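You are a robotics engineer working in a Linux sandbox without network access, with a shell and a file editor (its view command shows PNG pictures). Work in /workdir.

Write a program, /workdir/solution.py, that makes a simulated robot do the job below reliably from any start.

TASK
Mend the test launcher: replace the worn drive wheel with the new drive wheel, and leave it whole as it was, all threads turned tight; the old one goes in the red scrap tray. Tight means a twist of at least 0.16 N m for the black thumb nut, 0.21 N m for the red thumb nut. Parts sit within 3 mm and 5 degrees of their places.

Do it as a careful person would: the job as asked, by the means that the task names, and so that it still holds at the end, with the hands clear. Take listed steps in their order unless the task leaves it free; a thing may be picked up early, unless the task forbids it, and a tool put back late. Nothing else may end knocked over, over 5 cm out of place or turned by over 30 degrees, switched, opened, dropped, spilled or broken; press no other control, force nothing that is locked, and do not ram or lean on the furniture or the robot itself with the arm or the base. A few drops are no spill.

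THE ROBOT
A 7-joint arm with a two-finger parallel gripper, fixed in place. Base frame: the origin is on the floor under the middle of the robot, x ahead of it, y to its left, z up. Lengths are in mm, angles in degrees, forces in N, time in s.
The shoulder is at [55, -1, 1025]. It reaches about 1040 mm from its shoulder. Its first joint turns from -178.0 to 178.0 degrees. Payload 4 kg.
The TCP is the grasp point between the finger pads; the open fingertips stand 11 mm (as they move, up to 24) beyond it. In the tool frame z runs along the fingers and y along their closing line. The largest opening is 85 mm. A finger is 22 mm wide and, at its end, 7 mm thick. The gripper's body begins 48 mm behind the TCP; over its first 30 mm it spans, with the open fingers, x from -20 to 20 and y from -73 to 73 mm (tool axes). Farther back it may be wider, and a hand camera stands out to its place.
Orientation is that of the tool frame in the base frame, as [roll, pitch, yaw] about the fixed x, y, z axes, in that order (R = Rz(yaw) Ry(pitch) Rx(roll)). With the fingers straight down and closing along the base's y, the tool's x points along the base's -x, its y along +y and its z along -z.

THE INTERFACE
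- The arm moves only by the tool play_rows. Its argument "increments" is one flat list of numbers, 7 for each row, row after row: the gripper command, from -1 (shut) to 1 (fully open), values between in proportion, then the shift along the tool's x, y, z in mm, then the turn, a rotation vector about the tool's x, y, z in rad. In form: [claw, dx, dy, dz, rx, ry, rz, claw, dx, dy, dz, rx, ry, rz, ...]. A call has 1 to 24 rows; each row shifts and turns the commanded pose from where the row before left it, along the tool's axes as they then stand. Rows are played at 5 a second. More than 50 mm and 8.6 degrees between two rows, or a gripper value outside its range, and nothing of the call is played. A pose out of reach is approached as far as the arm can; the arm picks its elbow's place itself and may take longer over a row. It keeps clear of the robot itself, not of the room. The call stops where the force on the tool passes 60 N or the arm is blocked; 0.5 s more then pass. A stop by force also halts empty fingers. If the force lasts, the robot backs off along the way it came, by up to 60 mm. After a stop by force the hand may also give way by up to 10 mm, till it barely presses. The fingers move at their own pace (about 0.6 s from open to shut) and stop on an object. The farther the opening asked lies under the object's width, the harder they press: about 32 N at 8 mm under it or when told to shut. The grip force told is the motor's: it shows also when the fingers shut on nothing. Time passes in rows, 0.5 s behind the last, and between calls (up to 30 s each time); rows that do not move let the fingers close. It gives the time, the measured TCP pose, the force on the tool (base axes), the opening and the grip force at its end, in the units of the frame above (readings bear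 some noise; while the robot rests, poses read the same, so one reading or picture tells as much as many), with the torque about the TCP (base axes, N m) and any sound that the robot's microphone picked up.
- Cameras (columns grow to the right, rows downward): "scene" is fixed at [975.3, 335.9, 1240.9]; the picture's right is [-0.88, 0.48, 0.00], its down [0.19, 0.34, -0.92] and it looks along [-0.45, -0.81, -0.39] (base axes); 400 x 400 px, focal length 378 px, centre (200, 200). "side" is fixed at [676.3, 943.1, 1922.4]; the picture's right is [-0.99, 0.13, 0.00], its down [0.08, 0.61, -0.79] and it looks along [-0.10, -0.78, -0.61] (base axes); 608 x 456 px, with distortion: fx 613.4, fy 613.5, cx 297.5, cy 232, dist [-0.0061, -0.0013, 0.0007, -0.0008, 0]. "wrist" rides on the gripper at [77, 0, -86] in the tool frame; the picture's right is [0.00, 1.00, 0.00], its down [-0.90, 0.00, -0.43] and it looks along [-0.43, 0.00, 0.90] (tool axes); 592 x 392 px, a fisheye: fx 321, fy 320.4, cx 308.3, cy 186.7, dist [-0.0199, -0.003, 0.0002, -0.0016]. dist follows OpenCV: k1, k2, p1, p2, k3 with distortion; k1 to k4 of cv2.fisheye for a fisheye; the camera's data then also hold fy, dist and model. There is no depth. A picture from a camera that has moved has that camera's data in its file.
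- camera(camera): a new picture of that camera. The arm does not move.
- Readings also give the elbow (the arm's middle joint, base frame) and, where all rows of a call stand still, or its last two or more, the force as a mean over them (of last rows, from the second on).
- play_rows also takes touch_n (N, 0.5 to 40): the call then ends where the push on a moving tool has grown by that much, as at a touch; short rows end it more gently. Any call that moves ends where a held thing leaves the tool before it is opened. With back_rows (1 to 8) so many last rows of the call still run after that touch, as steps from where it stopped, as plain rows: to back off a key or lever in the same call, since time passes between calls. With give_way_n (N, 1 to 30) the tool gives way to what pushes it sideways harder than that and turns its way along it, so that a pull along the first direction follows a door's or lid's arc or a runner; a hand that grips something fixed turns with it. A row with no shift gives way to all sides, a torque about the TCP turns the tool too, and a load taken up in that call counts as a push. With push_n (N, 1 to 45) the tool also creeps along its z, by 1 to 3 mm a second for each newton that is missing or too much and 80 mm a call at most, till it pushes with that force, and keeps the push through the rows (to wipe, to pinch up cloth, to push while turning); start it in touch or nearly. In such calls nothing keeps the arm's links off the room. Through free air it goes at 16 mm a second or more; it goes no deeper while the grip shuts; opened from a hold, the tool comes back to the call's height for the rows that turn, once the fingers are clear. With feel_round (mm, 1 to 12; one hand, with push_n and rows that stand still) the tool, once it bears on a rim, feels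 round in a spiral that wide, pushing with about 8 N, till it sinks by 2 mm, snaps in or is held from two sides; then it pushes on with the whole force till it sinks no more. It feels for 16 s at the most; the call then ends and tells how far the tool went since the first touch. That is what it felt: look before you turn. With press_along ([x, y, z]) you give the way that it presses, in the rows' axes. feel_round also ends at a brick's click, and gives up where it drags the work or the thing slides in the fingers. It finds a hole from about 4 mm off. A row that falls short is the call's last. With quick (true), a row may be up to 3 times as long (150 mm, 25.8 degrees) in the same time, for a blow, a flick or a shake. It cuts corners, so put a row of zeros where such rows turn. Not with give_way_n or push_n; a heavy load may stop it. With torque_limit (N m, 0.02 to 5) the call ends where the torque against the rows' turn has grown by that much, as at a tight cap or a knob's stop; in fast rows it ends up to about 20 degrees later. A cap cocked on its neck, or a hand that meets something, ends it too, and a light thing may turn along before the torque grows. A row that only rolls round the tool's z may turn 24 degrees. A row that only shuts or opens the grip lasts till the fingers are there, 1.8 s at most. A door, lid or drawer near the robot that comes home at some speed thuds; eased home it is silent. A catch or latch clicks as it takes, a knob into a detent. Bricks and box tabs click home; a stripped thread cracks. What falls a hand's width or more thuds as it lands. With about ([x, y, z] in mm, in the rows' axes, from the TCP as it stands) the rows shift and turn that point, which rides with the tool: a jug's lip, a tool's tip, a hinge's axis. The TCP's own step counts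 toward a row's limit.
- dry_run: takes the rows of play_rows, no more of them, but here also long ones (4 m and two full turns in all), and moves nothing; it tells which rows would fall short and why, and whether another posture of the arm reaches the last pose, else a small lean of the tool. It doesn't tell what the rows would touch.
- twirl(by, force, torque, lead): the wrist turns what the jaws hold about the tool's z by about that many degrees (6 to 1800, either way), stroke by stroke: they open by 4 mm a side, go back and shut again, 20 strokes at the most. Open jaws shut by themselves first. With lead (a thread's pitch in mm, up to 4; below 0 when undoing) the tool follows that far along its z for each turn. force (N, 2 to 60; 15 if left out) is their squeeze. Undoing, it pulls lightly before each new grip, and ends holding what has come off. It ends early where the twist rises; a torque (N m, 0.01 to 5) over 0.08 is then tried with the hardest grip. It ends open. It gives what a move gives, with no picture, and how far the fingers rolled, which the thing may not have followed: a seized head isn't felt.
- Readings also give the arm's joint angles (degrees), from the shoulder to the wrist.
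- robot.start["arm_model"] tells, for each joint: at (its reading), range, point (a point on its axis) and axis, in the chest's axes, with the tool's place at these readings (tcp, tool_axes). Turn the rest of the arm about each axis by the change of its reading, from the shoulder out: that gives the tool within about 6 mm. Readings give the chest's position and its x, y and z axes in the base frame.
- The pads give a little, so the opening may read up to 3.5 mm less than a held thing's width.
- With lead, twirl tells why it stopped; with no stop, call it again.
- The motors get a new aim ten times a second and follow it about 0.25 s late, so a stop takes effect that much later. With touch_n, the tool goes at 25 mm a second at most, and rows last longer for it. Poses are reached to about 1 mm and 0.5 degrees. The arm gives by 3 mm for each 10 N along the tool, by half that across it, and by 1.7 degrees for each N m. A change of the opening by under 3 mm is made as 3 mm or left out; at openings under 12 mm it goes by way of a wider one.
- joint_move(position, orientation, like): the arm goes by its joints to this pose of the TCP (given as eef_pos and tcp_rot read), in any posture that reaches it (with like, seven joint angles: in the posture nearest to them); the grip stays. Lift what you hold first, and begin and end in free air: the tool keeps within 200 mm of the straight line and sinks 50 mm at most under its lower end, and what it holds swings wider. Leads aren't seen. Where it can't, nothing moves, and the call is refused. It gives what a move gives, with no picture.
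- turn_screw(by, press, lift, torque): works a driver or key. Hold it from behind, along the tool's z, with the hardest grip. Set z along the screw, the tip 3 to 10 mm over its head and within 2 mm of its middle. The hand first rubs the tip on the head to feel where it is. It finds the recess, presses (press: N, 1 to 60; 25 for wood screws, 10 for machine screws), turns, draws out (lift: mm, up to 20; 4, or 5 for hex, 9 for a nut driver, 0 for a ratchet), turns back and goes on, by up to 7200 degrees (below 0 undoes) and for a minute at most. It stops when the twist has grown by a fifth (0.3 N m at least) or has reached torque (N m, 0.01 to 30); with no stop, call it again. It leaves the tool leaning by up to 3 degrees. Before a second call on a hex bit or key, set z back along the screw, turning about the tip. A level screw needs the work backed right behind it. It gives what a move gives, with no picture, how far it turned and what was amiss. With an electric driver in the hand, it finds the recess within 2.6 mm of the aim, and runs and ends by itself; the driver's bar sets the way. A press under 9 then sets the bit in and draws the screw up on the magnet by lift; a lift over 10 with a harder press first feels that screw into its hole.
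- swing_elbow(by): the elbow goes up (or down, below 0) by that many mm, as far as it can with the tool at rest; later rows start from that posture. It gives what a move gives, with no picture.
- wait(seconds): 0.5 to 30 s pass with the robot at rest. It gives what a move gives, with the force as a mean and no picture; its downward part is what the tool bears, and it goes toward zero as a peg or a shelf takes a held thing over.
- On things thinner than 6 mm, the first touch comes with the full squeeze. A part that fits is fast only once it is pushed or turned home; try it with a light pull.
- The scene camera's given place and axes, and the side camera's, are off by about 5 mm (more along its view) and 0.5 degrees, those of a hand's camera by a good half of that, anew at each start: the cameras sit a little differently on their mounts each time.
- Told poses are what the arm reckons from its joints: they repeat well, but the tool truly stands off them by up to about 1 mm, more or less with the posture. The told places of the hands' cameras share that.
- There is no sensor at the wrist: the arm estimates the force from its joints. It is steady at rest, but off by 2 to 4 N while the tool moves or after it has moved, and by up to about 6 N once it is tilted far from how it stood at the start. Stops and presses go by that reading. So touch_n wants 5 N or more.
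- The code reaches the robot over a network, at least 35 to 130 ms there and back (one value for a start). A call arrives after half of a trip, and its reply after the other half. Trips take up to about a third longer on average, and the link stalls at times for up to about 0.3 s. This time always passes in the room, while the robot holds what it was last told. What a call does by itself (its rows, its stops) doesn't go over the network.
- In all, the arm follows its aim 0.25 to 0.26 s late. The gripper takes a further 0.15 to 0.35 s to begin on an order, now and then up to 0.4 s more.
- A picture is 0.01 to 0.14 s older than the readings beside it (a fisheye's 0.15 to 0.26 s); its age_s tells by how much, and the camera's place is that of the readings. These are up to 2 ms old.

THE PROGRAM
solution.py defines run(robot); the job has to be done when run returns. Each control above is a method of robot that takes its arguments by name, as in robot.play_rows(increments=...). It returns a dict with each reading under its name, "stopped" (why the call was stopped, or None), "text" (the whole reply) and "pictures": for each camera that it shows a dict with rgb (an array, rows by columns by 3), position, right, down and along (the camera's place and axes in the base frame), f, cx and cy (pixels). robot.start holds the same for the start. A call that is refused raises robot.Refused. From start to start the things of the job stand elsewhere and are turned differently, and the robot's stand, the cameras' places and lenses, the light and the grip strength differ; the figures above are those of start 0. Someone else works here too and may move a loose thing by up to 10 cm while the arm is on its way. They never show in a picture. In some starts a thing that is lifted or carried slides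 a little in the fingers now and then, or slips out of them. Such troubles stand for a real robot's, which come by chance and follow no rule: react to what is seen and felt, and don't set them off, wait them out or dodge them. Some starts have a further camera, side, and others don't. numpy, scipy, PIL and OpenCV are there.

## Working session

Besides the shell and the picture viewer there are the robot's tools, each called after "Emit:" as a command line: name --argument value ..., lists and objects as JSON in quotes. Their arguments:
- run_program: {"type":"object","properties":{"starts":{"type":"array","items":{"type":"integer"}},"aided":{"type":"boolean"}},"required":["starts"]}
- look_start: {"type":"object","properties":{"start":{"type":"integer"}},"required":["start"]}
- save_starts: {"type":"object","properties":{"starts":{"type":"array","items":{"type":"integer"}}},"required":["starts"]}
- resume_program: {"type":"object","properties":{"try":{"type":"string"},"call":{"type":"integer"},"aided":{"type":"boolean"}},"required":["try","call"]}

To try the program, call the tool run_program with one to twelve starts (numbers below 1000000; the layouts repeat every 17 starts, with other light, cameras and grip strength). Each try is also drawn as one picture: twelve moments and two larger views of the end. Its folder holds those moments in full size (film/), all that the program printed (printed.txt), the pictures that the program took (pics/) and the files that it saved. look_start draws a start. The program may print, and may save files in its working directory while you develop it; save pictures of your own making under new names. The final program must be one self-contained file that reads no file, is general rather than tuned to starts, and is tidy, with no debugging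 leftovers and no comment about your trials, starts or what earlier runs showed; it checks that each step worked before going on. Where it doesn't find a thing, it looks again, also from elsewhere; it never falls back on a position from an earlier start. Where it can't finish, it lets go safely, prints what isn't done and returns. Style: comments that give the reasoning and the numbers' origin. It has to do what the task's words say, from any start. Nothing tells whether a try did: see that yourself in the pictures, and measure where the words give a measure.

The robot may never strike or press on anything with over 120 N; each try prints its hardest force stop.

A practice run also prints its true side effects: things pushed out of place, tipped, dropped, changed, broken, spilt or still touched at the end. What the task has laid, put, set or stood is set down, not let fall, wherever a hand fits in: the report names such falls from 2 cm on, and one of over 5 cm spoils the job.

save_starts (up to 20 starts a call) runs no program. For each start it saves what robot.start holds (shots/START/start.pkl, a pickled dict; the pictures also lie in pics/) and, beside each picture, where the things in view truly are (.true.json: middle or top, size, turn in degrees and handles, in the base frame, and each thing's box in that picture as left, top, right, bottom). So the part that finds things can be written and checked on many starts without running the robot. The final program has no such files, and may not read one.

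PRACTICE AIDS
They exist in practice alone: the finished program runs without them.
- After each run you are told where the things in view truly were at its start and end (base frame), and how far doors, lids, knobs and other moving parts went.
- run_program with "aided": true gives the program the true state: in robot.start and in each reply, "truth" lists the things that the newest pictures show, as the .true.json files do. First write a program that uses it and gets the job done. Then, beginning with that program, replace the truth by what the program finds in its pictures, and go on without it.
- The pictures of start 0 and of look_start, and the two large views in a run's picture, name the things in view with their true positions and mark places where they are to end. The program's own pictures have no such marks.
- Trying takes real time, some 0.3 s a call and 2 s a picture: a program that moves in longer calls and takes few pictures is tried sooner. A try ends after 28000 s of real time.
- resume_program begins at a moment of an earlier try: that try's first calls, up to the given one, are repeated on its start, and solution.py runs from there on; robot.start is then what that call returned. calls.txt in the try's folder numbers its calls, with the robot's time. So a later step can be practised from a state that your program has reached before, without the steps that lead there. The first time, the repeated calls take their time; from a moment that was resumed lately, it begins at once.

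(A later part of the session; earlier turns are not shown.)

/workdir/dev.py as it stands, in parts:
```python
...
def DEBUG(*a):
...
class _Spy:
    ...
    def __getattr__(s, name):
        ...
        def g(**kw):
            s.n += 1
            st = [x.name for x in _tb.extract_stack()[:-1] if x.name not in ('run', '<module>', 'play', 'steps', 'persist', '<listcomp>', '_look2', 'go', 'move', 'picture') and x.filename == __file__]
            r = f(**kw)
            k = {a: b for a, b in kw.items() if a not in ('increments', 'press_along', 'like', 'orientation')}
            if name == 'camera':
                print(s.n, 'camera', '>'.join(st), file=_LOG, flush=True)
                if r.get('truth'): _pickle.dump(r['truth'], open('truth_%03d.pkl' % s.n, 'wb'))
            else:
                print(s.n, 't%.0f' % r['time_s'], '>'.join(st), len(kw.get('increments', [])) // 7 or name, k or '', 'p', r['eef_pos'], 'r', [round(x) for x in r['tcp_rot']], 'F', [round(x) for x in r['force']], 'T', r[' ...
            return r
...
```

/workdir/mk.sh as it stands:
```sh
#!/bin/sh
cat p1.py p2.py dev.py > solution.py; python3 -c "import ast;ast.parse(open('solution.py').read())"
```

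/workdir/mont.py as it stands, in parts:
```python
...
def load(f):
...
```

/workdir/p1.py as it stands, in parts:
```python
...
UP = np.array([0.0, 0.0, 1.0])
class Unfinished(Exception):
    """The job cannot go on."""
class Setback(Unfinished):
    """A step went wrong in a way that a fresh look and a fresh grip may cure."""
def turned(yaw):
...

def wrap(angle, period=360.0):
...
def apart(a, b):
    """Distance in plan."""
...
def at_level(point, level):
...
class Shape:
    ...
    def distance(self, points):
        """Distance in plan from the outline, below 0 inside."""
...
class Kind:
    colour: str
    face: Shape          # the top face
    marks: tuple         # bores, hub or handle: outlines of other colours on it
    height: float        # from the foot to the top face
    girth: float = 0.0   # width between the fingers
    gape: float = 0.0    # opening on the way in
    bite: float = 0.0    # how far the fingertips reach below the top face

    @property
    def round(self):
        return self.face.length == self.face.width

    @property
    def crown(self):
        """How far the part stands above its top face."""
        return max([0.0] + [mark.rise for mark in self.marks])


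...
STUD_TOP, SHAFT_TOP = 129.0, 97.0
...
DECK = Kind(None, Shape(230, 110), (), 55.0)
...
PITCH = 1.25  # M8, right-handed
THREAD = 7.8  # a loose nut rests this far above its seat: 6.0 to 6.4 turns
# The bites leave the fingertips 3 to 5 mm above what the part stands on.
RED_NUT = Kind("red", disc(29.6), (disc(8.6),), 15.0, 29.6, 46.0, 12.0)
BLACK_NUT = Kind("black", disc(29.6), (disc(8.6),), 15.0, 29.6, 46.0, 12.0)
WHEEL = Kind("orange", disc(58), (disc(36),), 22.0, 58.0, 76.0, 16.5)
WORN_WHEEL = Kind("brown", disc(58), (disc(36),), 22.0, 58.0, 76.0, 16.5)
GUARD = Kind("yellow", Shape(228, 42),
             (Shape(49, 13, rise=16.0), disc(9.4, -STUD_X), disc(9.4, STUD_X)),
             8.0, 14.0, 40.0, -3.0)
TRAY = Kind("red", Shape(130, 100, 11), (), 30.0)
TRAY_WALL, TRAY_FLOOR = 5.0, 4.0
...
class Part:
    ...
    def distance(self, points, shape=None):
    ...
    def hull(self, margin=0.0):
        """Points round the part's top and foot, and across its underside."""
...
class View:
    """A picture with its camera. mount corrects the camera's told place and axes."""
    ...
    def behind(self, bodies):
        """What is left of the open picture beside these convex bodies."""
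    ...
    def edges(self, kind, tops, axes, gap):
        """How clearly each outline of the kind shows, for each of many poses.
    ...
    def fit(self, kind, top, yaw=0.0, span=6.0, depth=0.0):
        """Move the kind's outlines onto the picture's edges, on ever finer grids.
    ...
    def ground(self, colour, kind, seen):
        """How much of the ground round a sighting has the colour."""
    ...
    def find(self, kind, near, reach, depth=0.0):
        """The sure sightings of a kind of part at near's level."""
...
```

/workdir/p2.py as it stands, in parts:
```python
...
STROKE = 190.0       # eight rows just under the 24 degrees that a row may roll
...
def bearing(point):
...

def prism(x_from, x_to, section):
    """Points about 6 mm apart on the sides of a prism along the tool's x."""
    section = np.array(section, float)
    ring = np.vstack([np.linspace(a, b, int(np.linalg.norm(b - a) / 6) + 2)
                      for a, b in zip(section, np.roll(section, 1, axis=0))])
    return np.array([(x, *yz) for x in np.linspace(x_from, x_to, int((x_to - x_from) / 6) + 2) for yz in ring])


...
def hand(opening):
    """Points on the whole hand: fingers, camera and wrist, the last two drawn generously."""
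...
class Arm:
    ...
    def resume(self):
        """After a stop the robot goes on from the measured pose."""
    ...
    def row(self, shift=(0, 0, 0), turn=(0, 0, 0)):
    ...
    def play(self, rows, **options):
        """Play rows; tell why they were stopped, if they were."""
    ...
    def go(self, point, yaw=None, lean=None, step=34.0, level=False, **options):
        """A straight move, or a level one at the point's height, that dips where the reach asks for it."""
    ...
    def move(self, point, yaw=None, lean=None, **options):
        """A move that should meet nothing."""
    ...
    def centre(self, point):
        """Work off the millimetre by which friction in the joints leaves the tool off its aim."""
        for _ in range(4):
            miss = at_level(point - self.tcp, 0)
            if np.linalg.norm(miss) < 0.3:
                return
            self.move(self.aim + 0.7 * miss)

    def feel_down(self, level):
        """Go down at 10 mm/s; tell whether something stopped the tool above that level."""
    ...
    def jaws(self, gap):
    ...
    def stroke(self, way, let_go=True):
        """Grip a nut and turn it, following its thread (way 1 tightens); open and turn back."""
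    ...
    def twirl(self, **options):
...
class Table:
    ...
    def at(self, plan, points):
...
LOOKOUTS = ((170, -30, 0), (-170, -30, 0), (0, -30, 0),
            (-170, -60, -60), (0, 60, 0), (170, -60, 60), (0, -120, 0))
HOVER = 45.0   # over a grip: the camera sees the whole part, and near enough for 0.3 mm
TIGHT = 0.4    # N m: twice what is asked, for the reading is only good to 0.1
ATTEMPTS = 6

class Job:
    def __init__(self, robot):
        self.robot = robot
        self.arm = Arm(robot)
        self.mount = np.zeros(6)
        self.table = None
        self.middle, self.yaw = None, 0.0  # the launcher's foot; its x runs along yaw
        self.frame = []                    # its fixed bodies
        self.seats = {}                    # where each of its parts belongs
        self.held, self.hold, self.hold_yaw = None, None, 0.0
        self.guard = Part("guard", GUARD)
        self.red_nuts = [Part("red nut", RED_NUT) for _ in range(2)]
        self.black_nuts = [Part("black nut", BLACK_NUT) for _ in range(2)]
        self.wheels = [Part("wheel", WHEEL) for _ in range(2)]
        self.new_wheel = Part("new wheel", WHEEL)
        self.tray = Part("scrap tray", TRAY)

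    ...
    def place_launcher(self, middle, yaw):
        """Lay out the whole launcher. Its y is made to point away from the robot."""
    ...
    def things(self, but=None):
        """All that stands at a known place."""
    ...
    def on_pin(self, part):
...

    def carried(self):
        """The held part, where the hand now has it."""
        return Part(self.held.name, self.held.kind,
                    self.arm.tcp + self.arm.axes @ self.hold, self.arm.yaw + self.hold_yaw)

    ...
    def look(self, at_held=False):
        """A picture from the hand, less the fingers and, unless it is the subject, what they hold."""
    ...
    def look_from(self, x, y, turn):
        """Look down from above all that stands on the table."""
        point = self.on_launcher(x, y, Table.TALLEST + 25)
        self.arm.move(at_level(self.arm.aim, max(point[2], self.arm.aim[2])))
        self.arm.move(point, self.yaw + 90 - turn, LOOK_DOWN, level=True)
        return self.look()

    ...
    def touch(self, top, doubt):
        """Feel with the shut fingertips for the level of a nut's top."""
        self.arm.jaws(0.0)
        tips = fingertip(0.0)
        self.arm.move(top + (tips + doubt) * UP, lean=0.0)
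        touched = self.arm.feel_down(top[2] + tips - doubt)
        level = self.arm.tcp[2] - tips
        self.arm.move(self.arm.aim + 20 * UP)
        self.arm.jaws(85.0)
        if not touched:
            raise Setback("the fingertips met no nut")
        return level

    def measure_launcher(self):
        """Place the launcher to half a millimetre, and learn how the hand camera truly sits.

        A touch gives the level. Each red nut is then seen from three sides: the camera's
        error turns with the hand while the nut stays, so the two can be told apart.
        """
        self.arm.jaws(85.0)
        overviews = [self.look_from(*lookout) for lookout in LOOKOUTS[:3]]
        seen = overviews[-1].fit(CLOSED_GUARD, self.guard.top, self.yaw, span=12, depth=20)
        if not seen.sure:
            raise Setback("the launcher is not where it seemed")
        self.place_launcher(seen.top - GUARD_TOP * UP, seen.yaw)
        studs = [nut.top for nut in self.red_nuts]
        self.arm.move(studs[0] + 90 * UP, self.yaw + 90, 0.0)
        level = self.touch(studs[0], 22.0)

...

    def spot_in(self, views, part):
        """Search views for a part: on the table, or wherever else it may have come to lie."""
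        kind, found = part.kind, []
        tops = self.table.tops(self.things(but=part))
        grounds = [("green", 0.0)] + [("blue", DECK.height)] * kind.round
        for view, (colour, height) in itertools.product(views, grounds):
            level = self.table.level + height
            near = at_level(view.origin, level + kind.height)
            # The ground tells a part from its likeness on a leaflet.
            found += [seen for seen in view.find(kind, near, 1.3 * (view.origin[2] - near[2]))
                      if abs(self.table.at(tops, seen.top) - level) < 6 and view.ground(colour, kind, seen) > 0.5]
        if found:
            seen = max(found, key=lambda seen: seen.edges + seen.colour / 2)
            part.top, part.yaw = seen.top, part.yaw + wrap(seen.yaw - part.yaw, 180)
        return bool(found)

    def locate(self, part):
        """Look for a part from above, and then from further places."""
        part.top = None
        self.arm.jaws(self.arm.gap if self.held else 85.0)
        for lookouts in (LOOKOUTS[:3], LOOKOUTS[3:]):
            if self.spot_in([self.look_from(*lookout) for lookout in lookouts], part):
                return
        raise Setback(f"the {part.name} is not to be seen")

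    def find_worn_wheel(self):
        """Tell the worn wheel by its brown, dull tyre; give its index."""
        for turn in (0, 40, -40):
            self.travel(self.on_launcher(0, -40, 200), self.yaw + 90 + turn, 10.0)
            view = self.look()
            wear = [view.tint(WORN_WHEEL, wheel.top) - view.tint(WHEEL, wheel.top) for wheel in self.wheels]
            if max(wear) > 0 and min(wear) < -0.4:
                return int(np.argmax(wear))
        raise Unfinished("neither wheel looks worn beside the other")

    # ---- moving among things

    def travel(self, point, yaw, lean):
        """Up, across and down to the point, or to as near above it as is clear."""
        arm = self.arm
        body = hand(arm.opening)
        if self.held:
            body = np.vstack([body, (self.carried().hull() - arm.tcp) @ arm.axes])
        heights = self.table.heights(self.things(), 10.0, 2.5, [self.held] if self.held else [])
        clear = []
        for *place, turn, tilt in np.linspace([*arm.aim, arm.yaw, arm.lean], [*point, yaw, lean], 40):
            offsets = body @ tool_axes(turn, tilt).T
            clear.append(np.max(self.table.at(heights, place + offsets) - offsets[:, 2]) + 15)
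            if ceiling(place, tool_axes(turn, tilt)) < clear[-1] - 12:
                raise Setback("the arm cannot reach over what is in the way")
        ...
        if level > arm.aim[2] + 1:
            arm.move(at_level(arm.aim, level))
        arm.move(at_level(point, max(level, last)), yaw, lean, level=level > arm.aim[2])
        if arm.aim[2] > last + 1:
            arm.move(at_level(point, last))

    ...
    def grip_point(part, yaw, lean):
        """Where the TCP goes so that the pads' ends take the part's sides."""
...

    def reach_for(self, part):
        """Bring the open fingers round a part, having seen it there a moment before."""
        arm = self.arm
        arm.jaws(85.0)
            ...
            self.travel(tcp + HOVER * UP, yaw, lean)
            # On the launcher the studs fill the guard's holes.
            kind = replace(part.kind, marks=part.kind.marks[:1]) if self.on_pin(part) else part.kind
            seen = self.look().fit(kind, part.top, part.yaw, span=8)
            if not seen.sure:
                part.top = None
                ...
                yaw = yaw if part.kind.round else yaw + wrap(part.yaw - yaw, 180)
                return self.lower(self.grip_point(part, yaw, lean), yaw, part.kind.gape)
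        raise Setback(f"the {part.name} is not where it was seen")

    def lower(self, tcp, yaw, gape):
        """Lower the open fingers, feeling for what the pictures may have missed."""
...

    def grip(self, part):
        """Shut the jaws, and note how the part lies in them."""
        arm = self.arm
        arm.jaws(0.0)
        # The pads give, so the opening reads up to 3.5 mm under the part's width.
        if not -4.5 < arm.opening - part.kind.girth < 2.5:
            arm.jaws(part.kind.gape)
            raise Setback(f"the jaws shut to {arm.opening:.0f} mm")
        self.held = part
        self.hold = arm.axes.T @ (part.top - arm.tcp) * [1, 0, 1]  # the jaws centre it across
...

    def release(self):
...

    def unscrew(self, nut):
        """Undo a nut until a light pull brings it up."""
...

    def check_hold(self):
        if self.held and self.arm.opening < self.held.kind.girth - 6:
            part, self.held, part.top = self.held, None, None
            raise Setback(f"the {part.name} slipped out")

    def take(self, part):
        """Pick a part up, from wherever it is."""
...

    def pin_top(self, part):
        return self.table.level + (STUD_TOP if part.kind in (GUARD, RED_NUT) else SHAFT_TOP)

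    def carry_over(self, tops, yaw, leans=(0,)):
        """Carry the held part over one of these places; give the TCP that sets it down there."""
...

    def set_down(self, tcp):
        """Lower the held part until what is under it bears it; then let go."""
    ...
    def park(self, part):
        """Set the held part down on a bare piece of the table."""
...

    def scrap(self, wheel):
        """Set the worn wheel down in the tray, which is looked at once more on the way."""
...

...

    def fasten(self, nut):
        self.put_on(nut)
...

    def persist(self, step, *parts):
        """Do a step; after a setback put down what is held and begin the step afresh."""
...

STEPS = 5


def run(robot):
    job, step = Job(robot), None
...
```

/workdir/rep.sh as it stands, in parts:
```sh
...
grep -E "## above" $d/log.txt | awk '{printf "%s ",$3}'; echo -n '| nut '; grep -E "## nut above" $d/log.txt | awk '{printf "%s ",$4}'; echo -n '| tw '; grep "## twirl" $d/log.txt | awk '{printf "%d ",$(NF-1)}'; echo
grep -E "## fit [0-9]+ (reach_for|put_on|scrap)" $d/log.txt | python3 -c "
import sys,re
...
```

```bash
cd /workdir && python3 - <<'EOF'
s=open('p2.py').read()
def rep(a,b,n=1):
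    global s
    assert s.count(a)==n,(s.count(a),a)
    s=s.replace(a,b)

rep('ATTEMPTS = 6','ATTEMPTS = 8')
rep('''        self.held, self.hold, self.hold_yaw = None, None, 0.0
''','''        self.held, self.hold, self.hold_yaw = None, None, 0.0
        self.regripped = set()             # parts taken anew because they looked askew
''')
rep('''    def carried(self):
''','''    def perch(self, part):
        """The level of a part's top, were it to stand on the end of its pin."""
        return self.table.level + (STUD_TOP if part.kind in (GUARD, RED_NUT) else SHAFT_TOP) + part.kind.height

    def holding(self):
        """Whether a part is in the jaws. One that has slipped out is marked as lost."""
        if self.held and self.arm.opening < self.held.kind.girth - 6:
            self.held.top, self.held = None, None
        return self.held is not None

    def check_hold(self):
        if not self.holding():
            raise Setback("the part slipped out")

    def carried(self):
''')
rep('''    def check_hold(self):
        if self.held and self.arm.opening < self.held.kind.girth - 6:
            part, self.held, part.top = self.held, None, None
            raise Setback(f"the {part.name} slipped out")

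''','')
rep('''    def pin_top(self, part):
        return self.table.level + (STUD_TOP if part.kind in (GUARD, RED_NUT) else SHAFT_TOP)

''','')
rep('''        self.arm.move(at_level(self.arm.aim, max(point[2], self.arm.aim[2])))
        self.arm.move(point, self.yaw + 90 - turn''','''        self.arm.move(at_level(self.arm.aim, max(point[2], self.arm.aim[2])))
        self.open_if_empty()
        self.arm.move(point, self.yaw + 90 - turn''')
rep('''        self.arm.jaws(85.0)
        overviews =''','''        overviews =''')
a=s.index('    def spot_in('); b=s.index('    def find_worn_wheel')
s=s[:a]+'''    def spot_in(self, views, part):
        """Search views for a part that lies on the table, on the launcher's deck or in the tray."""
        kind, found = part.kind, []
        others = self.things(but=part)
        tops = self.table.tops(others)
        for view in views:
            view.open = view.behind([other.hull(2.0) for other in others if other.kind.colour == kind.colour])
        grounds = [("green", 0.0)] + [("blue", DECK.height), ("red", TRAY_FLOOR)] * kind.round
        for view, (colour, height) in itertools.product(views, grounds):
            level = self.table.level + height
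            near = at_level(view.origin, level + kind.height)
            # The ground tells a part from its likeness on a leaflet.
            found += [seen for seen in view.find(kind, near, 1.3 * (view.origin[2] - near[2]))
                      if abs(self.table.at(tops, seen.top) - level) < 6 and view.ground(colour, kind, seen) > 0.5]
        if found:
            seen = max(found, key=lambda seen: seen.edges + seen.colour / 2)
            part.top, part.yaw = seen.top, part.yaw + wrap(seen.yaw - part.yaw, 180)
        return bool(found)

    def spot_on_pin(self, views, part):
        """Search along a part's own pin: what slips out over it drops back, or catches on it."""
        kind, seat = part.kind.pinned, self.seats[part]
        tops = seat + np.arange(0.0, self.perch(part) - seat[2] + 1)[:, None] * UP
        axes = np.array([turned(self.yaw)] * len(tops))
        top = tops[np.argmax(np.nansum([view.edges(kind, tops, axes, 1.5) for view in views], axis=(0, 1)))]
        found = any(view.fit(kind, top, self.yaw, span=3).sure for view in views)
        if found:
            part.top, part.yaw = top, self.yaw
        return found

    def locate(self, part):
        """Look for a part from above, and then from further places."""
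        part.top, views = None, []
        for lookouts in (LOOKOUTS[:3], LOOKOUTS[3:]):
            views += [self.look_from(*lookout) for lookout in lookouts]
            if self.spot_in(views[-len(lookouts):], part):
                return
        if not (part in self.seats and self.spot_on_pin(views, part)):
            raise Setback(f"the {part.name} is not to be seen")

'''+s[b:]
rep('''    def travel(self, point, yaw, lean):
        """Up, across and down to the point, or to as near above it as is clear."""
        arm = self.arm
        body = hand(arm.opening)
''','''    def open_if_empty(self):
        """Empty jaws open wide during the next move, so that they hide little from the camera."""
        if not self.held:
            self.arm.gap = 85.0

    def travel(self, point, yaw, lean):
        """Up, across and down to the point, or to as near above it as is clear."""
        arm = self.arm
        body = hand(arm.opening if self.held else 85.0)
''')
rep('''            arm.move(at_level(arm.aim, level))
        arm.move(at_level(point, max''','''            arm.move(at_level(arm.aim, level))
        self.open_if_empty()
        arm.move(at_level(point, max''')
rep('''        arm = self.arm
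        arm.jaws(85.0)
        for _ in range(4):
            if part.top is None:
                self.locate(part)
            options''','''        for _ in range(4):
            if part.top is None:
                self.locate(part)
            if self.threaded(part):
                return self.unscrew(part)
            options''')
rep('''            # On the launcher the studs fill the guard's holes.
            kind = replace(part.kind, marks=part.kind.marks[:1]) if self.on_pin(part) else part.kind
            seen = self.look().fit(kind, part.top, part.yaw, span=8)
''','''            seen = self.look().fit(part.kind.pinned if self.on_pin(part) else part.kind, part.top, part.yaw, span=8)
''')
rep('''                return self.lower(self.grip_point(part, yaw, lean), yaw, part.kind.gape)
''','''                self.lower(self.grip_point(part, yaw, lean), yaw, part.kind.gape)
                return self.grip(part)
''')
rep('''    def reach_for(self, part):
        """Bring the open fingers round a part, having seen it there a moment before."""''','''    def seize(self, part):
        """Get a part into the jaws, having seen it there a moment before."""''')
rep('''            if self.threaded(part):
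''','''            if part.kind.threaded and self.on_pin(part):
''')
rep('''        if not -4.5 < arm.opening - part.kind.girth < 2.5:
            arm.jaws(part.kind.gape)
            raise Setback(f"the jaws shut to {arm.opening:.0f} mm")
''','''        if not -4.5 < arm.opening - part.kind.girth < 2.5:
            arm.jaws(part.kind.gape)
            raise Setback(f"the jaws did not shut on the {part.name}")
''')
a=s.index('    def unscrew('); b=s.index('    def carry_over')
s=s[:a]+'''    def surround(self, nut, yaw):
        """Bring the open fingers straight down round a nut on its pin."""
        tcp = self.grip_point(nut, yaw, 0)
        self.travel(tcp + HOVER * UP, yaw, 0.0)
        self.lower(tcp, yaw, nut.kind.gape)

    def strokes_between(self, low, high):
        return int(max(high - low, 0) / PITCH * 360 / STROKE)

    def unscrew(self, nut):
        """Undo a nut until a light pull brings it up."""
        arm, loose = self.arm, self.seats[nut] + THREAD * UP
        first = bearing(loose) - STROKE / 2
        self.surround(nut, first)
        left, nut.top = self.strokes_between(nut.top[2], loose[2]), at_level(loose, max(nut.top[2], loose[2]))
        for strokes in (left + 2, 2, 2, 3, 3):
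            for count in range(strokes):
                stopped = arm.stroke(-1, let_go=count < strokes - 1)
                if stopped:
                    raise Setback(stopped)
            self.grip(nut)
            rest = arm.aim
            if not arm.go(rest + 9 * UP, step=1.5, touch_n=10):
                return
            self.check_hold()
            self.held = None
            arm.move(rest)
            arm.jaws(42.0)
            arm.move(rest, first)
        raise Unfinished(f"the {nut.name} does not come off")

    def take(self, part):
        """Pick a part up, from wherever it is."""
        self.seize(part)
        # Off a pin it comes slowly, so that a snag stops the arm and nothing is wrenched.
        rise = self.perch(part) + 6 - self.carried().top[2] if self.on_pin(part) else 8
        self.arm.move(self.arm.aim + max(rise, 1) * UP, step=4.0, touch_n=20)
        self.check_hold()

'''+s[b:]
open('p2.py','w').write(s)
EOF
grep -h -o "the commanded pose now lies.*" runs/014_start1*/log.txt | sort | uniq -c | head -3; grep -n "feel_round" runs/014_start16/calls.txt | head; sed -n 425,428p runs/014_start16/calls.txt
```

```text
     42 the commanded pose now lies on the r 
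     24 the commanded pose now lies on the ro 
425 1042.7 s play_rows
426 1044.9 s play_rows
427 1062.5 s play_rows
428 1063.3 s play_rows
```

```bash
cd /workdir && python3 - <<'EOF'
s=open('p2.py').read()
def rep(a,b,n=1):
    global s
    assert s.count(a)==n,(s.count(a),a)
    s=s.replace(a,b)
rep('''        left, nut.top = self.strokes_between(nut.top[2], loose[2]), at_level(loose, max(nut.top[2], loose[2]))
        for strokes in (left + 2, 2, 2, 3, 3):
''','''        for strokes in (strokes_for(loose[2] - nut.top[2]) + 2, 2, 2, 3, 3):
''')
rep('''                    raise Setback(stopped)
            self.grip(nut)
''','''                    raise Setback(stopped)
            nut.top = at_level(loose, max(nut.top[2], loose[2]))
            self.grip(nut)
''')
rep('''    def strokes_between(self, low, high):
        return int(max(high - low, 0) / PITCH * 360 / STROKE)

''','')
rep('''def prism(x_from''','''def strokes_for(travel):
    """How many whole strokes it takes to move a nut this far along its thread."""
    return int(max(travel, 0) / PITCH * 360 / STROKE)


def prism(x_from''')
a=s.index('    def scrap('); b=s.index('    def fasten')
s=s[:a]+'''    def lay_in_tray(self):
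        """Set the held wheel down in the tray, which is looked at once more on the way."""
        tray, height = self.tray, self.table.level + TRAY_FLOOR + self.held.kind.height
        for _ in range(3):
            if tray.top is None:
                self.locate(tray)
            places = [at_level(tray.top, height) + x * turned(tray.yaw)[:, 0] for x in (0, 15, -15)]
            tcp = self.carry_over(places, 0, (0, 7, 14, 21))
            seen = self.look().fit(TRAY, tray.top, tray.yaw, span=8)
            if seen.sure and apart(seen.top, tray.top) < 6:
                return self.set_down(tcp)
            tray.top, tray.yaw = (seen.top, seen.yaw) if seen.sure else (None, 0.0)
        raise Setback("the tray is not where it was seen")

    def in_tray(self, wheel):
        low = wheel.top[2] < self.table.level + TRAY_FLOOR + wheel.kind.height + 8
        return low and self.tray.top is not None and self.tray.distance(wheel.top) < -wheel.kind.girth / 2

    def scrap(self, wheel):
        """Bring the worn wheel into the tray, and see that it lies there."""
        if wheel.top is None:
            self.locate(wheel)
        if not self.in_tray(wheel):
            self.take(wheel)
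            self.lay_in_tray()
            self.travel(self.arm.aim + 60 * UP, self.arm.yaw, self.arm.lean)
            seen = self.look().fit(wheel.kind, wheel.top, span=10, depth=6)
            wheel.top = seen.top if seen.sure else None
            if not (seen.sure and self.in_tray(wheel)):
                raise Setback("the worn wheel is not seen in the tray")

    def check_lie(self):
        """See that the held part has not slid in the fingers; after one new grip, touch decides."""
        part, expected = self.held, self.carried()
        seen = self.look(at_held=True).fit(part.kind, expected.top, expected.yaw, span=6)
        if (seen.edges < 0.25 or apart(seen.top, expected.top) > 3) and part not in self.regripped:
            self.regripped.add(part)
            raise Setback(f"the {part.name} has shifted in the fingers")

    def put_on(self, part):
        """Put a part over its pin, down to its seat or, if it is a nut, to its thread."""
        arm = self.arm
        rest = self.seats[part] + THREAD * UP * part.kind.threaded
        self.take(part)
        self.carry_over([rest], self.yaw)
        self.check_lie()
        tcp = rest - arm.aim_axes @ self.hold
        over = tcp + (self.perch(part) + 6 - rest[2]) * UP
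        arm.move(over)
        arm.centre(over)
        for feel in (True, True, False):
            arm.feel_down(tcp[2] - 8)
            self.check_hold()
            above = self.carried().top[2] - rest[2]
            DEBUG("above", above)
            # Caught on the pin it stands 4 mm too high or more. Pressed, it may slide up in the pads.
            if -6 < above < 2.3:
                self.release()
                arm.resume()
                part.top, part.yaw = rest, self.yaw
                return
            if feel and above > 0:
                arm.play([arm.row()] * 5, push_n=8, feel_round=5, press_along=(-arm.axes[2]).tolist())
                arm.resume()
                arm.move(arm.aim + 1.5 * UP)
        arm.go(at_level(arm.aim, over[2]), step=4.0, touch_n=25)
        arm.resume()
        raise Setback(f"the {part.name} stops {above:.0f} mm off its place")

    def tighten(self, nut):
        """Run a nut down its thread, turn it tight, and feel that it sits as low as it should."""
        arm, seat = self.arm, self.seats[nut]
        # Plain strokes are thrice as fast as twirl; they stop a turn short of the seat.
        strokes = strokes_for(nut.top[2] - seat[2]) - 1
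        self.surround(nut, bearing(seat) + STROKE / 2 * (strokes > 0))
        for _ in range(strokes):
            if arm.stroke(1):
                break
        arm.jaws(42.0)
        arm.move(at_level(seat, arm.aim[2]), bearing(seat), 0.0)
        # It is tight once a further go meets the torque within the wind-up of wrist and pads.
        met = tight = False
        for _ in range(8):
            stopped = arm.twirl(by=90 if met else 720, force=30, torque=TIGHT, lead=PITCH)
            DEBUG("twirl", stopped, arm.reading.get("fingers rolled"), arm.reading.get("strokes"))
            tight = met and "rose" in stopped and abs(arm.reading["fingers rolled"]) < 30
            met = "rose" in stopped
            if tight:
                break
        arm.move(arm.aim + 25 * UP, lean=0.0)
        above = self.touch(seat, 12.0) - seat[2]
        DEBUG("nut above", above)
        if not tight or abs(above) > 1.5:
            nut.top = seat + max(above, 0) * UP
            raise Setback(f"the {nut.name} is not tight on its seat")
        nut.top = seat

'''+s[b:]
rep('''                self.check_hold()
                if self.held:
                    self.park(self.held)
''','''                if self.holding():
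                    self.park(self.held)
''')
rep('''        if self.held:
            try:
                self.park(self.held)
            except Unfinished:
                if self.held:
''','''        if self.holding():
            try:
                self.park(self.held)
            except Unfinished:
                if self.holding():
''')
rep('''STEPS = 5


''','')
open('p2.py','w').write(s)

s=open('p1.py').read()
rep('''    bite: float = 0.0    # how far the fingertips reach below the top face
''','''    bite: float = 0.0    # how far the fingertips reach below the top face
    threaded: bool = False
''')
rep('''    @property
    def crown(self):''','''    @property
    def pinned(self):
        """Its look on the launcher, where the studs fill the guard's holes."""
        return replace(self, marks=self.marks[:1])

    @property
    def crown(self):''')
rep('15.0, 29.6, 46.0, 12.0)','15.0, 29.6, 46.0, 12.0, threaded=True)',2)
open('p1.py','w').write(s)
EOF
sed -i 's/reach_for|put_on|scrap/seize|check_lie|scrap|lay_in_tray/' rep.sh; ./mk.sh; grep -n "reach_for\|pin_top" p2.py; cat > tp9.py <<'EOF'
# offline: pin search on the views of 014_start4
import sys; sys.argv=sys.argv[:1]
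exec(open('p1.py').read()+open('p2.py').read())
import pickle,runpic,re
def view_of(run,n):
    L=pickle.load(open(f'runs/{run}/look_{n:03d}.pkl','rb')); v=View(runpic.pic(run,n),L['mount'])
    v.open=np.unpackbits(L['open'])[:v.open.size].reshape(v.open.shape).astype(np.float32); return v,L
class R: start={'eef_pos':[100,-300,1100],'tcp_rot':[180,0,180]}
import time
for run,lo,hi in (('014_start4',191,222),('014_start7',246,259),('014_start11',427,441),('014_start6',274,287),('014_start2',356,369)):
    ns=[int(l.split()[0]) for l in open(f'runs/{run}/log.txt') if ' camera ' in l and 'look_from' in l]
    ns=[n for n in ns if lo<=n<=hi]; views=[view_of(run,n)[0] for n in ns]; L=view_of(run,ns[0])[1]
    j=Job(R); j.place_launcher(L['middle'],L['yaw']); print(run,ns)
    for p in [j.guard,*j.red_nuts,*j.black_nuts,*j.wheels]:
        for kind in ([p.kind] if p.kind is not WHEEL else [WHEEL,WORN_WHEEL]):
            p.kind=kind; t=time.time(); f=j.spot_on_pin(views,p)
            print('  ',p.name,kind.colour,f,(p.top-j.seats[p])[2] if f else '',end=';')
    print('%.2f'%(time.time()-t))
EOF
python3 tp9.py
```

```text
014_start4 [196, 200, 204, 208, 212, 216, 220]
   guard yellow False ;   red nut red False ;   red nut red False ;   black nut black True 0.0;   black nut black True 0.0;   wheel orange True 1.0;   wheel brown True 1.0;   wheel orange False ;   wheel brown True 1.0;0.02
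014_start7 [250, 254, 258]
   guard yellow False ;   red nut red False ;   red nut red False ;   black nut black True 3.0;   black nut black True 0.0;   wheel orange True 1.0;   wheel brown True 1.0;   wheel orange True 1.0;   wheel brown True 1.0;0.02
014_start11 [432, 436, 440]
   guard yellow True 0.0;   red nut red True 0.0;   red nut red False ;   black nut black False ;   black nut black False ;   wheel orange False ;   wheel brown False ;   wheel orange False ;   wheel brown False ;0.04
014_start6 [278, 282, 286]
   guard yellow False ;   red nut red False ;   red nut red False ;   black nut black True 0.0;   black nut black True 1.0;   wheel orange True 1.0;   wheel brown True 1.0;   wheel orange True 1.0;   wheel brown True 1.0;0.02
014_start2 [360, 364, 368]
   guard yellow True 0.0;   red nut red False ;   red nut red False ;   black nut black False ;   black nut black False ;   wheel orange False ;   wheel brown False ;   wheel orange False ;   wheel brown False ;0.04
```

```bash
cd /workdir && python3 - <<'EOF'
s=open('tp9.py').read()
s=s[:s.index("    for p in [j.guard")]+'''    for p in [j.guard,*j.red_nuts,*j.black_nuts,*j.wheels]:
        for kind in ([p.kind] if p.kind is not WHEEL else [WHEEL,WORN_WHEEL]):
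            p.kind=kind; f=j.spot_on_pin(views,p)
            if f: print('  ',p.name,kind.colour,(p.top-j.seats[p])[2],[(round(float(s.edges),2),round(float(s.colour),2),round(float(apart(s.top,p.top)),1)) for s in [v.fit(kind.pinned,p.top,j.yaw,span=3) for v in views]])
'''
open('tp10.py','w').write(s)
EOF
python3 tp10.py
```

```text
014_start4 [196, 200, 204, 208, 212, 216, 220]
   black nut black 0.0 [(0.4, 0.9, 2.8), (0.31, 0.98, 1.4), (0.28, 0.95, 1.3), (0.37, 0.9, 2.0), (0.64, 0.99, 0.9), (0.69, 0.63, 5.0), (0.24, 0.92, 2.0)]
   black nut black 0.0 [(0.18, 0.47, 1.8), (0.25, 1.0, 5.9), (0.31, 1.0, 3.0), (0.25, 0.99, 4.4), (0.31, 0.04, 5.7), (0.19, 1.0, 4.3), (0.21, 1.0, 4.4)]
   wheel orange 1.0 [(0.57, 0.85, 1.0), (0.69, 0.97, 0.4), (0.74, 1.0, 0.4), (0.62, 0.98, 0.2), (0.71, 0.99, 0.3), (0.63, 0.99, 1.5), (0.73, 1.0, 0.6)]
   wheel brown 1.0 [(0.57, 0.11, 1.0), (0.69, 0.03, 0.4), (0.74, 0.0, 0.4), (0.62, 0.02, 0.2), (0.71, 0.01, 0.3), (0.63, 0.01, 1.5), (0.73, 0.0, 0.6)]
   wheel brown 1.0 [(0.53, 1.0, 1.0), (0.51, 1.0, 0.5), (0.54, 1.0, 0.0), (0.48, 1.0, 0.7), (0.51, 1.0, 0.5), (0.5, 1.0, 0.2), (0.48, 1.0, 0.2)]
014_start7 [250, 254, 258]
   black nut black 3.0 [(0.36, 0.89, 3.6), (0.34, 0.95, 3.6), (0.33, 0.95, 1.8)]
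   black nut black 0.0 [(0.45, 0.05, 6.0), (0.29, 0.95, 6.1), (0.36, 0.15, 2.5)]
   wheel orange 1.0 [(0.59, 0.88, 0.5), (0.69, 0.97, 0.8), (0.75, 1.0, 0.6)]
   wheel brown 1.0 [(0.59, 0.09, 0.5), (0.69, 0.03, 0.8), (0.75, 0.0, 0.6)]
   wheel orange 1.0 [(0.75, 1.0, 0.4), (0.73, 0.99, 0.4), (0.79, 1.0, 0.6)]
   wheel brown 1.0 [(0.75, 0.0, 0.4), (0.73, 0.01, 0.4), (0.79, 0.0, 0.6)]
014_start11 [432, 436, 440]
   guard yellow 0.0 [(0.73, 0.9, 0.9), (0.74, 0.87, 0.2), (0.72, 0.9, 0.2)]
   red nut red 0.0 [(0.62, 0.99, 1.5), (0.73, 0.97, 0.3), (0.74, 0.99, 0.3)]
014_start6 [278, 282, 286]
   black nut black 0.0 [(0.42, 0.98, 2.3), (0.47, 0.99, 1.7), (0.2, 1.0, 1.2)]
   black nut black 1.0 [(0.18, 0.1, 2.4), (0.32, 0.91, 5.5), (0.29, 0.91, 2.9)]
   wheel orange 1.0 [(0.55, 0.82, 0.6), (0.65, 0.95, 0.4), (0.69, 0.99, 0.4)]
   wheel brown 1.0 [(0.55, 0.15, 0.6), (0.65, 0.05, 0.4), (0.69, 0.01, 0.4)]
   wheel orange 1.0 [(0.73, 0.98, 0.9), (0.72, 0.99, 0.2), (0.75, 1.0, 0.4)]
   wheel brown 1.0 [(0.73, 0.02, 0.9), (0.72, 0.01, 0.2), (0.75, 0.0, 0.4)]
014_start2 [360, 364, 368]
   guard yellow 0.0 [(0.71, 0.96, 1.1), (0.72, 0.96, 0.6), (0.69, 0.98, 0.6)]
```

```bash
cd /workdir && python3 - <<'EOF'
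s=open('p2.py').read()
def rep(a,b,n=1):
    global s
    assert s.count(a)==n,(s.count(a),a)
    s=s.replace(a,b)
rep('''        found = any(view.fit(kind, top, self.yaw, span=3).sure for view in views)
''','''        fits = [view.fit(kind, top, self.yaw, span=3) for view in views]
        found = any(seen.sure and seen.colour > 0.7 for seen in fits)
''')
rep('''            arm.jaws(part.kind.gape)
            raise Setback(f"the jaws did not''','''            arm.jaws(part.kind.gape)
            part.top = None
            raise Setback(f"the jaws did not''')
rep('''        """Shut the jaws, and note how the part lies in them."""
        arm = self.arm
        arm.jaws(0.0)
''','''        """Shut the jaws, and tell by their opening that the part is between them."""
        arm = self.arm
        arm.jaws(0.0)
''')
rep('''            raise Setback(f"the jaws did not shut on the {part.name}")
        self.held = part
''','''            raise Setback(f"the jaws did not shut on the {part.name}")

    def grip(self, part):
        """Take hold of a part, and note how it lies in the jaws."""
        arm = self.arm
        self.pinch(part)
        self.held = part
''')
rep('''    def grip(self, part):
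        """Shut the jaws, and tell''','''    def pinch(self, part):
        """Shut the jaws, and tell''')
rep('''        self.lower(tcp, yaw, nut.kind.gape)

''','''        self.lower(tcp, yaw, nut.kind.gape)
        self.pinch(nut)

''')
rep('''        """Bring the open fingers straight down round a nut on its pin."""''','''        """Bring the fingers straight down round a nut on its pin, and shut them on it."""''')
rep('''        self.surround(nut, bearing(seat) + STROKE / 2 * (strokes > 0))
''','''        if nut.top is None:
            self.locate(nut)
        strokes = strokes_for(nut.top[2] - seat[2]) - 1
        self.surround(nut, bearing(seat) + STROKE / 2 * (strokes > 0))
''')
rep('''a turn short of the seat.
        strokes = strokes_for(nut.top[2] - seat[2]) - 1
        if nut.top is None:
            self.locate(nut)
''','''a turn short of the seat.
''')
rep('''        arm, seat = self.arm, self.seats[nut]
        # Plain strokes''','''        arm, seat = self.arm, self.seats[nut]
        if nut.top is None:
            self.locate(nut)
        if not self.on_pin(nut):
            self.put_on(nut)
        # Plain strokes''')
open('p2.py','w').write(s)
EOF
sed -n '/def tighten/,/def withdraw/p' p2.py
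```

```text
    def tighten(self, nut):
        """Run a nut down its thread, turn it tight, and feel that it sits as low as it should."""
        arm, seat = self.arm, self.seats[nut]
        if nut.top is None:
            self.locate(nut)
        if not self.on_pin(nut):
            self.put_on(nut)
        # Plain strokes are thrice as fast as twirl; they stop a turn short of the seat.
        strokes = strokes_for(nut.top[2] - seat[2]) - 1
        self.surround(nut, bearing(seat) + STROKE / 2 * (strokes > 0))
        for _ in range(strokes):
            if arm.stroke(1):
                break
        arm.jaws(42.0)
        arm.move(at_level(seat, arm.aim[2]), bearing(seat), 0.0)
        # It is tight once a further go meets the torque within the wind-up of wrist and pads.
        met = tight = False
        for _ in range(8):
            stopped = arm.twirl(by=90 if met else 720, force=30, torque=TIGHT, lead=PITCH)
            DEBUG("twirl", stopped, arm.reading.get("fingers rolled"), arm.reading.get("strokes"))
            tight = met and "rose" in stopped and abs(arm.reading["fingers rolled"]) < 30
            met = "rose" in stopped
            if tight:
                break
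        arm.move(arm.aim + 25 * UP, lean=0.0)
        above = self.touch(seat, 12.0) - seat[2]
        DEBUG("nut above", above)
        if not tight or abs(above) > 1.5:
            nut.top = seat + max(above, 0) * UP
            raise Setback(f"the {nut.name} is not tight on its seat")
        nut.top = seat

    def fasten(self, nut):
        self.put_on(nut)
        self.tighten(nut)

    def persist(self, step, *parts):
        """Do a step; after a setback put down what is held and begin the step afresh."""
        for _ in range(ATTEMPTS):
            try:
                if self.holding():
                    self.park(self.held)
                return step(*parts)
            except Setback as setback:
                print(f"Trying again: {setback}.")
        raise Unfinished("it kept going wrong")

    def steps(self):
        """Do the job, naming each step before it begins."""
        yield "find the launcher, the new wheel and the tray"
        self.find_launcher()
        self.persist(self.measure_launcher)
        for part in (self.new_wheel, self.tray):
            if part.top is None:
                self.persist(self.locate, part)
        yield "take off the red nuts and the guard"
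        for part in (*self.red_nuts, self.guard):
            self.persist(self.remove, part)
        yield "take the worn wheel off and put it in the tray"
        side = self.persist(self.find_worn_wheel)
        worn, nut = self.wheels[side], self.black_nuts[side]
        worn.name, worn.kind = "worn wheel", WORN_WHEEL
        self.persist(self.remove, nut)
        self.persist(self.scrap, worn)
        yield "fit the new wheel and tighten the black nuts"
        self.seats[self.new_wheel] = self.seats.pop(worn)
        self.persist(self.put_on, self.new_wheel)
        self.persist(self.fasten, nut)
        self.persist(self.tighten, self.black_nuts[1 - side])
        yield "fit the guard and tighten the red nuts"
        self.persist(self.put_on, self.guard)
        for nut in self.red_nuts:
            self.persist(self.fasten, nut)

    def withdraw(self):
```

```bash
cd /workdir && python3 - <<'EOF'
s=open('p2.py').read()
def rep(a,b,n=1):
    global s
    assert s.count(a)==n,(s.count(a),a)
    s=s.replace(a,b)
a=s.index('    def tighten('); b=s.index('    def persist')
s=s[:a]+'''    def tighten(self, nut):
        """Run a nut down its thread; tell whether it came tight."""
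        arm, seat = self.arm, self.seats[nut]
        # Plain strokes are thrice as fast as twirl; they stop a turn short of the seat.
        strokes = strokes_for(nut.top[2] - seat[2]) - 1
        self.surround(nut, bearing(seat) + STROKE / 2 * (strokes > 0))
        for _ in range(strokes):
            if arm.stroke(1):
                break
        arm.jaws(42.0)
        arm.move(at_level(seat, arm.aim[2]), bearing(seat), 0.0)
        met = False
        for _ in range(8):
            again = met
            met = "rose" in arm.twirl(by=90 if again else 720, force=30, torque=TIGHT, lead=PITCH)
            DEBUG("twirl", arm.reading["stopped"], arm.reading.get("fingers rolled"), arm.reading.get("strokes"))
            # Tight is when a further go meets the torque within the wind-up of wrist and pads.
            if again and met and abs(arm.reading["fingers rolled"]) < 30:
                return True
        return False

    def fasten(self, nut):
        """Put a nut on, turn it tight, and feel that it sits as low as it should."""
        seat = self.seats[nut]
        if nut.top is None:
            self.locate(nut)
        if not self.on_pin(nut):
            self.put_on(nut)
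        tight = self.tighten(nut)
        self.arm.move(self.arm.aim + 25 * UP, lean=0.0)
        above = self.touch(seat, 12.0) - seat[2]
        DEBUG("nut above", above)
        if not tight or abs(above) > 1.5:
            nut.top = seat + max(above, 0) * UP
            self.take(nut)
            raise Setback(f"the {nut.name} did not come tight on its seat")
        nut.top = seat

'''+s[b:]
rep('''        self.persist(self.fasten, nut)
        self.persist(self.tighten, self.black_nuts[1 - side])
''','''        for nut in (nut, self.black_nuts[1 - side]):
            self.persist(self.fasten, nut)
''')
open('p2.py','w').write(s)
s=open('dev.py').read()
s=s.replace("(r['stopped'] or '')[:110], r.get('sound', '')","(r['stopped'] or '')[:110], ' '.join(l for l in r['text'].splitlines() if any(w in l for w in ('sound', 'heard', 'crack', 'thud', 'click'))), r['text'].splitlines()[-1][:200] if 'feel_round' in kw else ''")
open('dev.py','w').write(s)
EOF
./mk.sh
```

```text
(no output)
```

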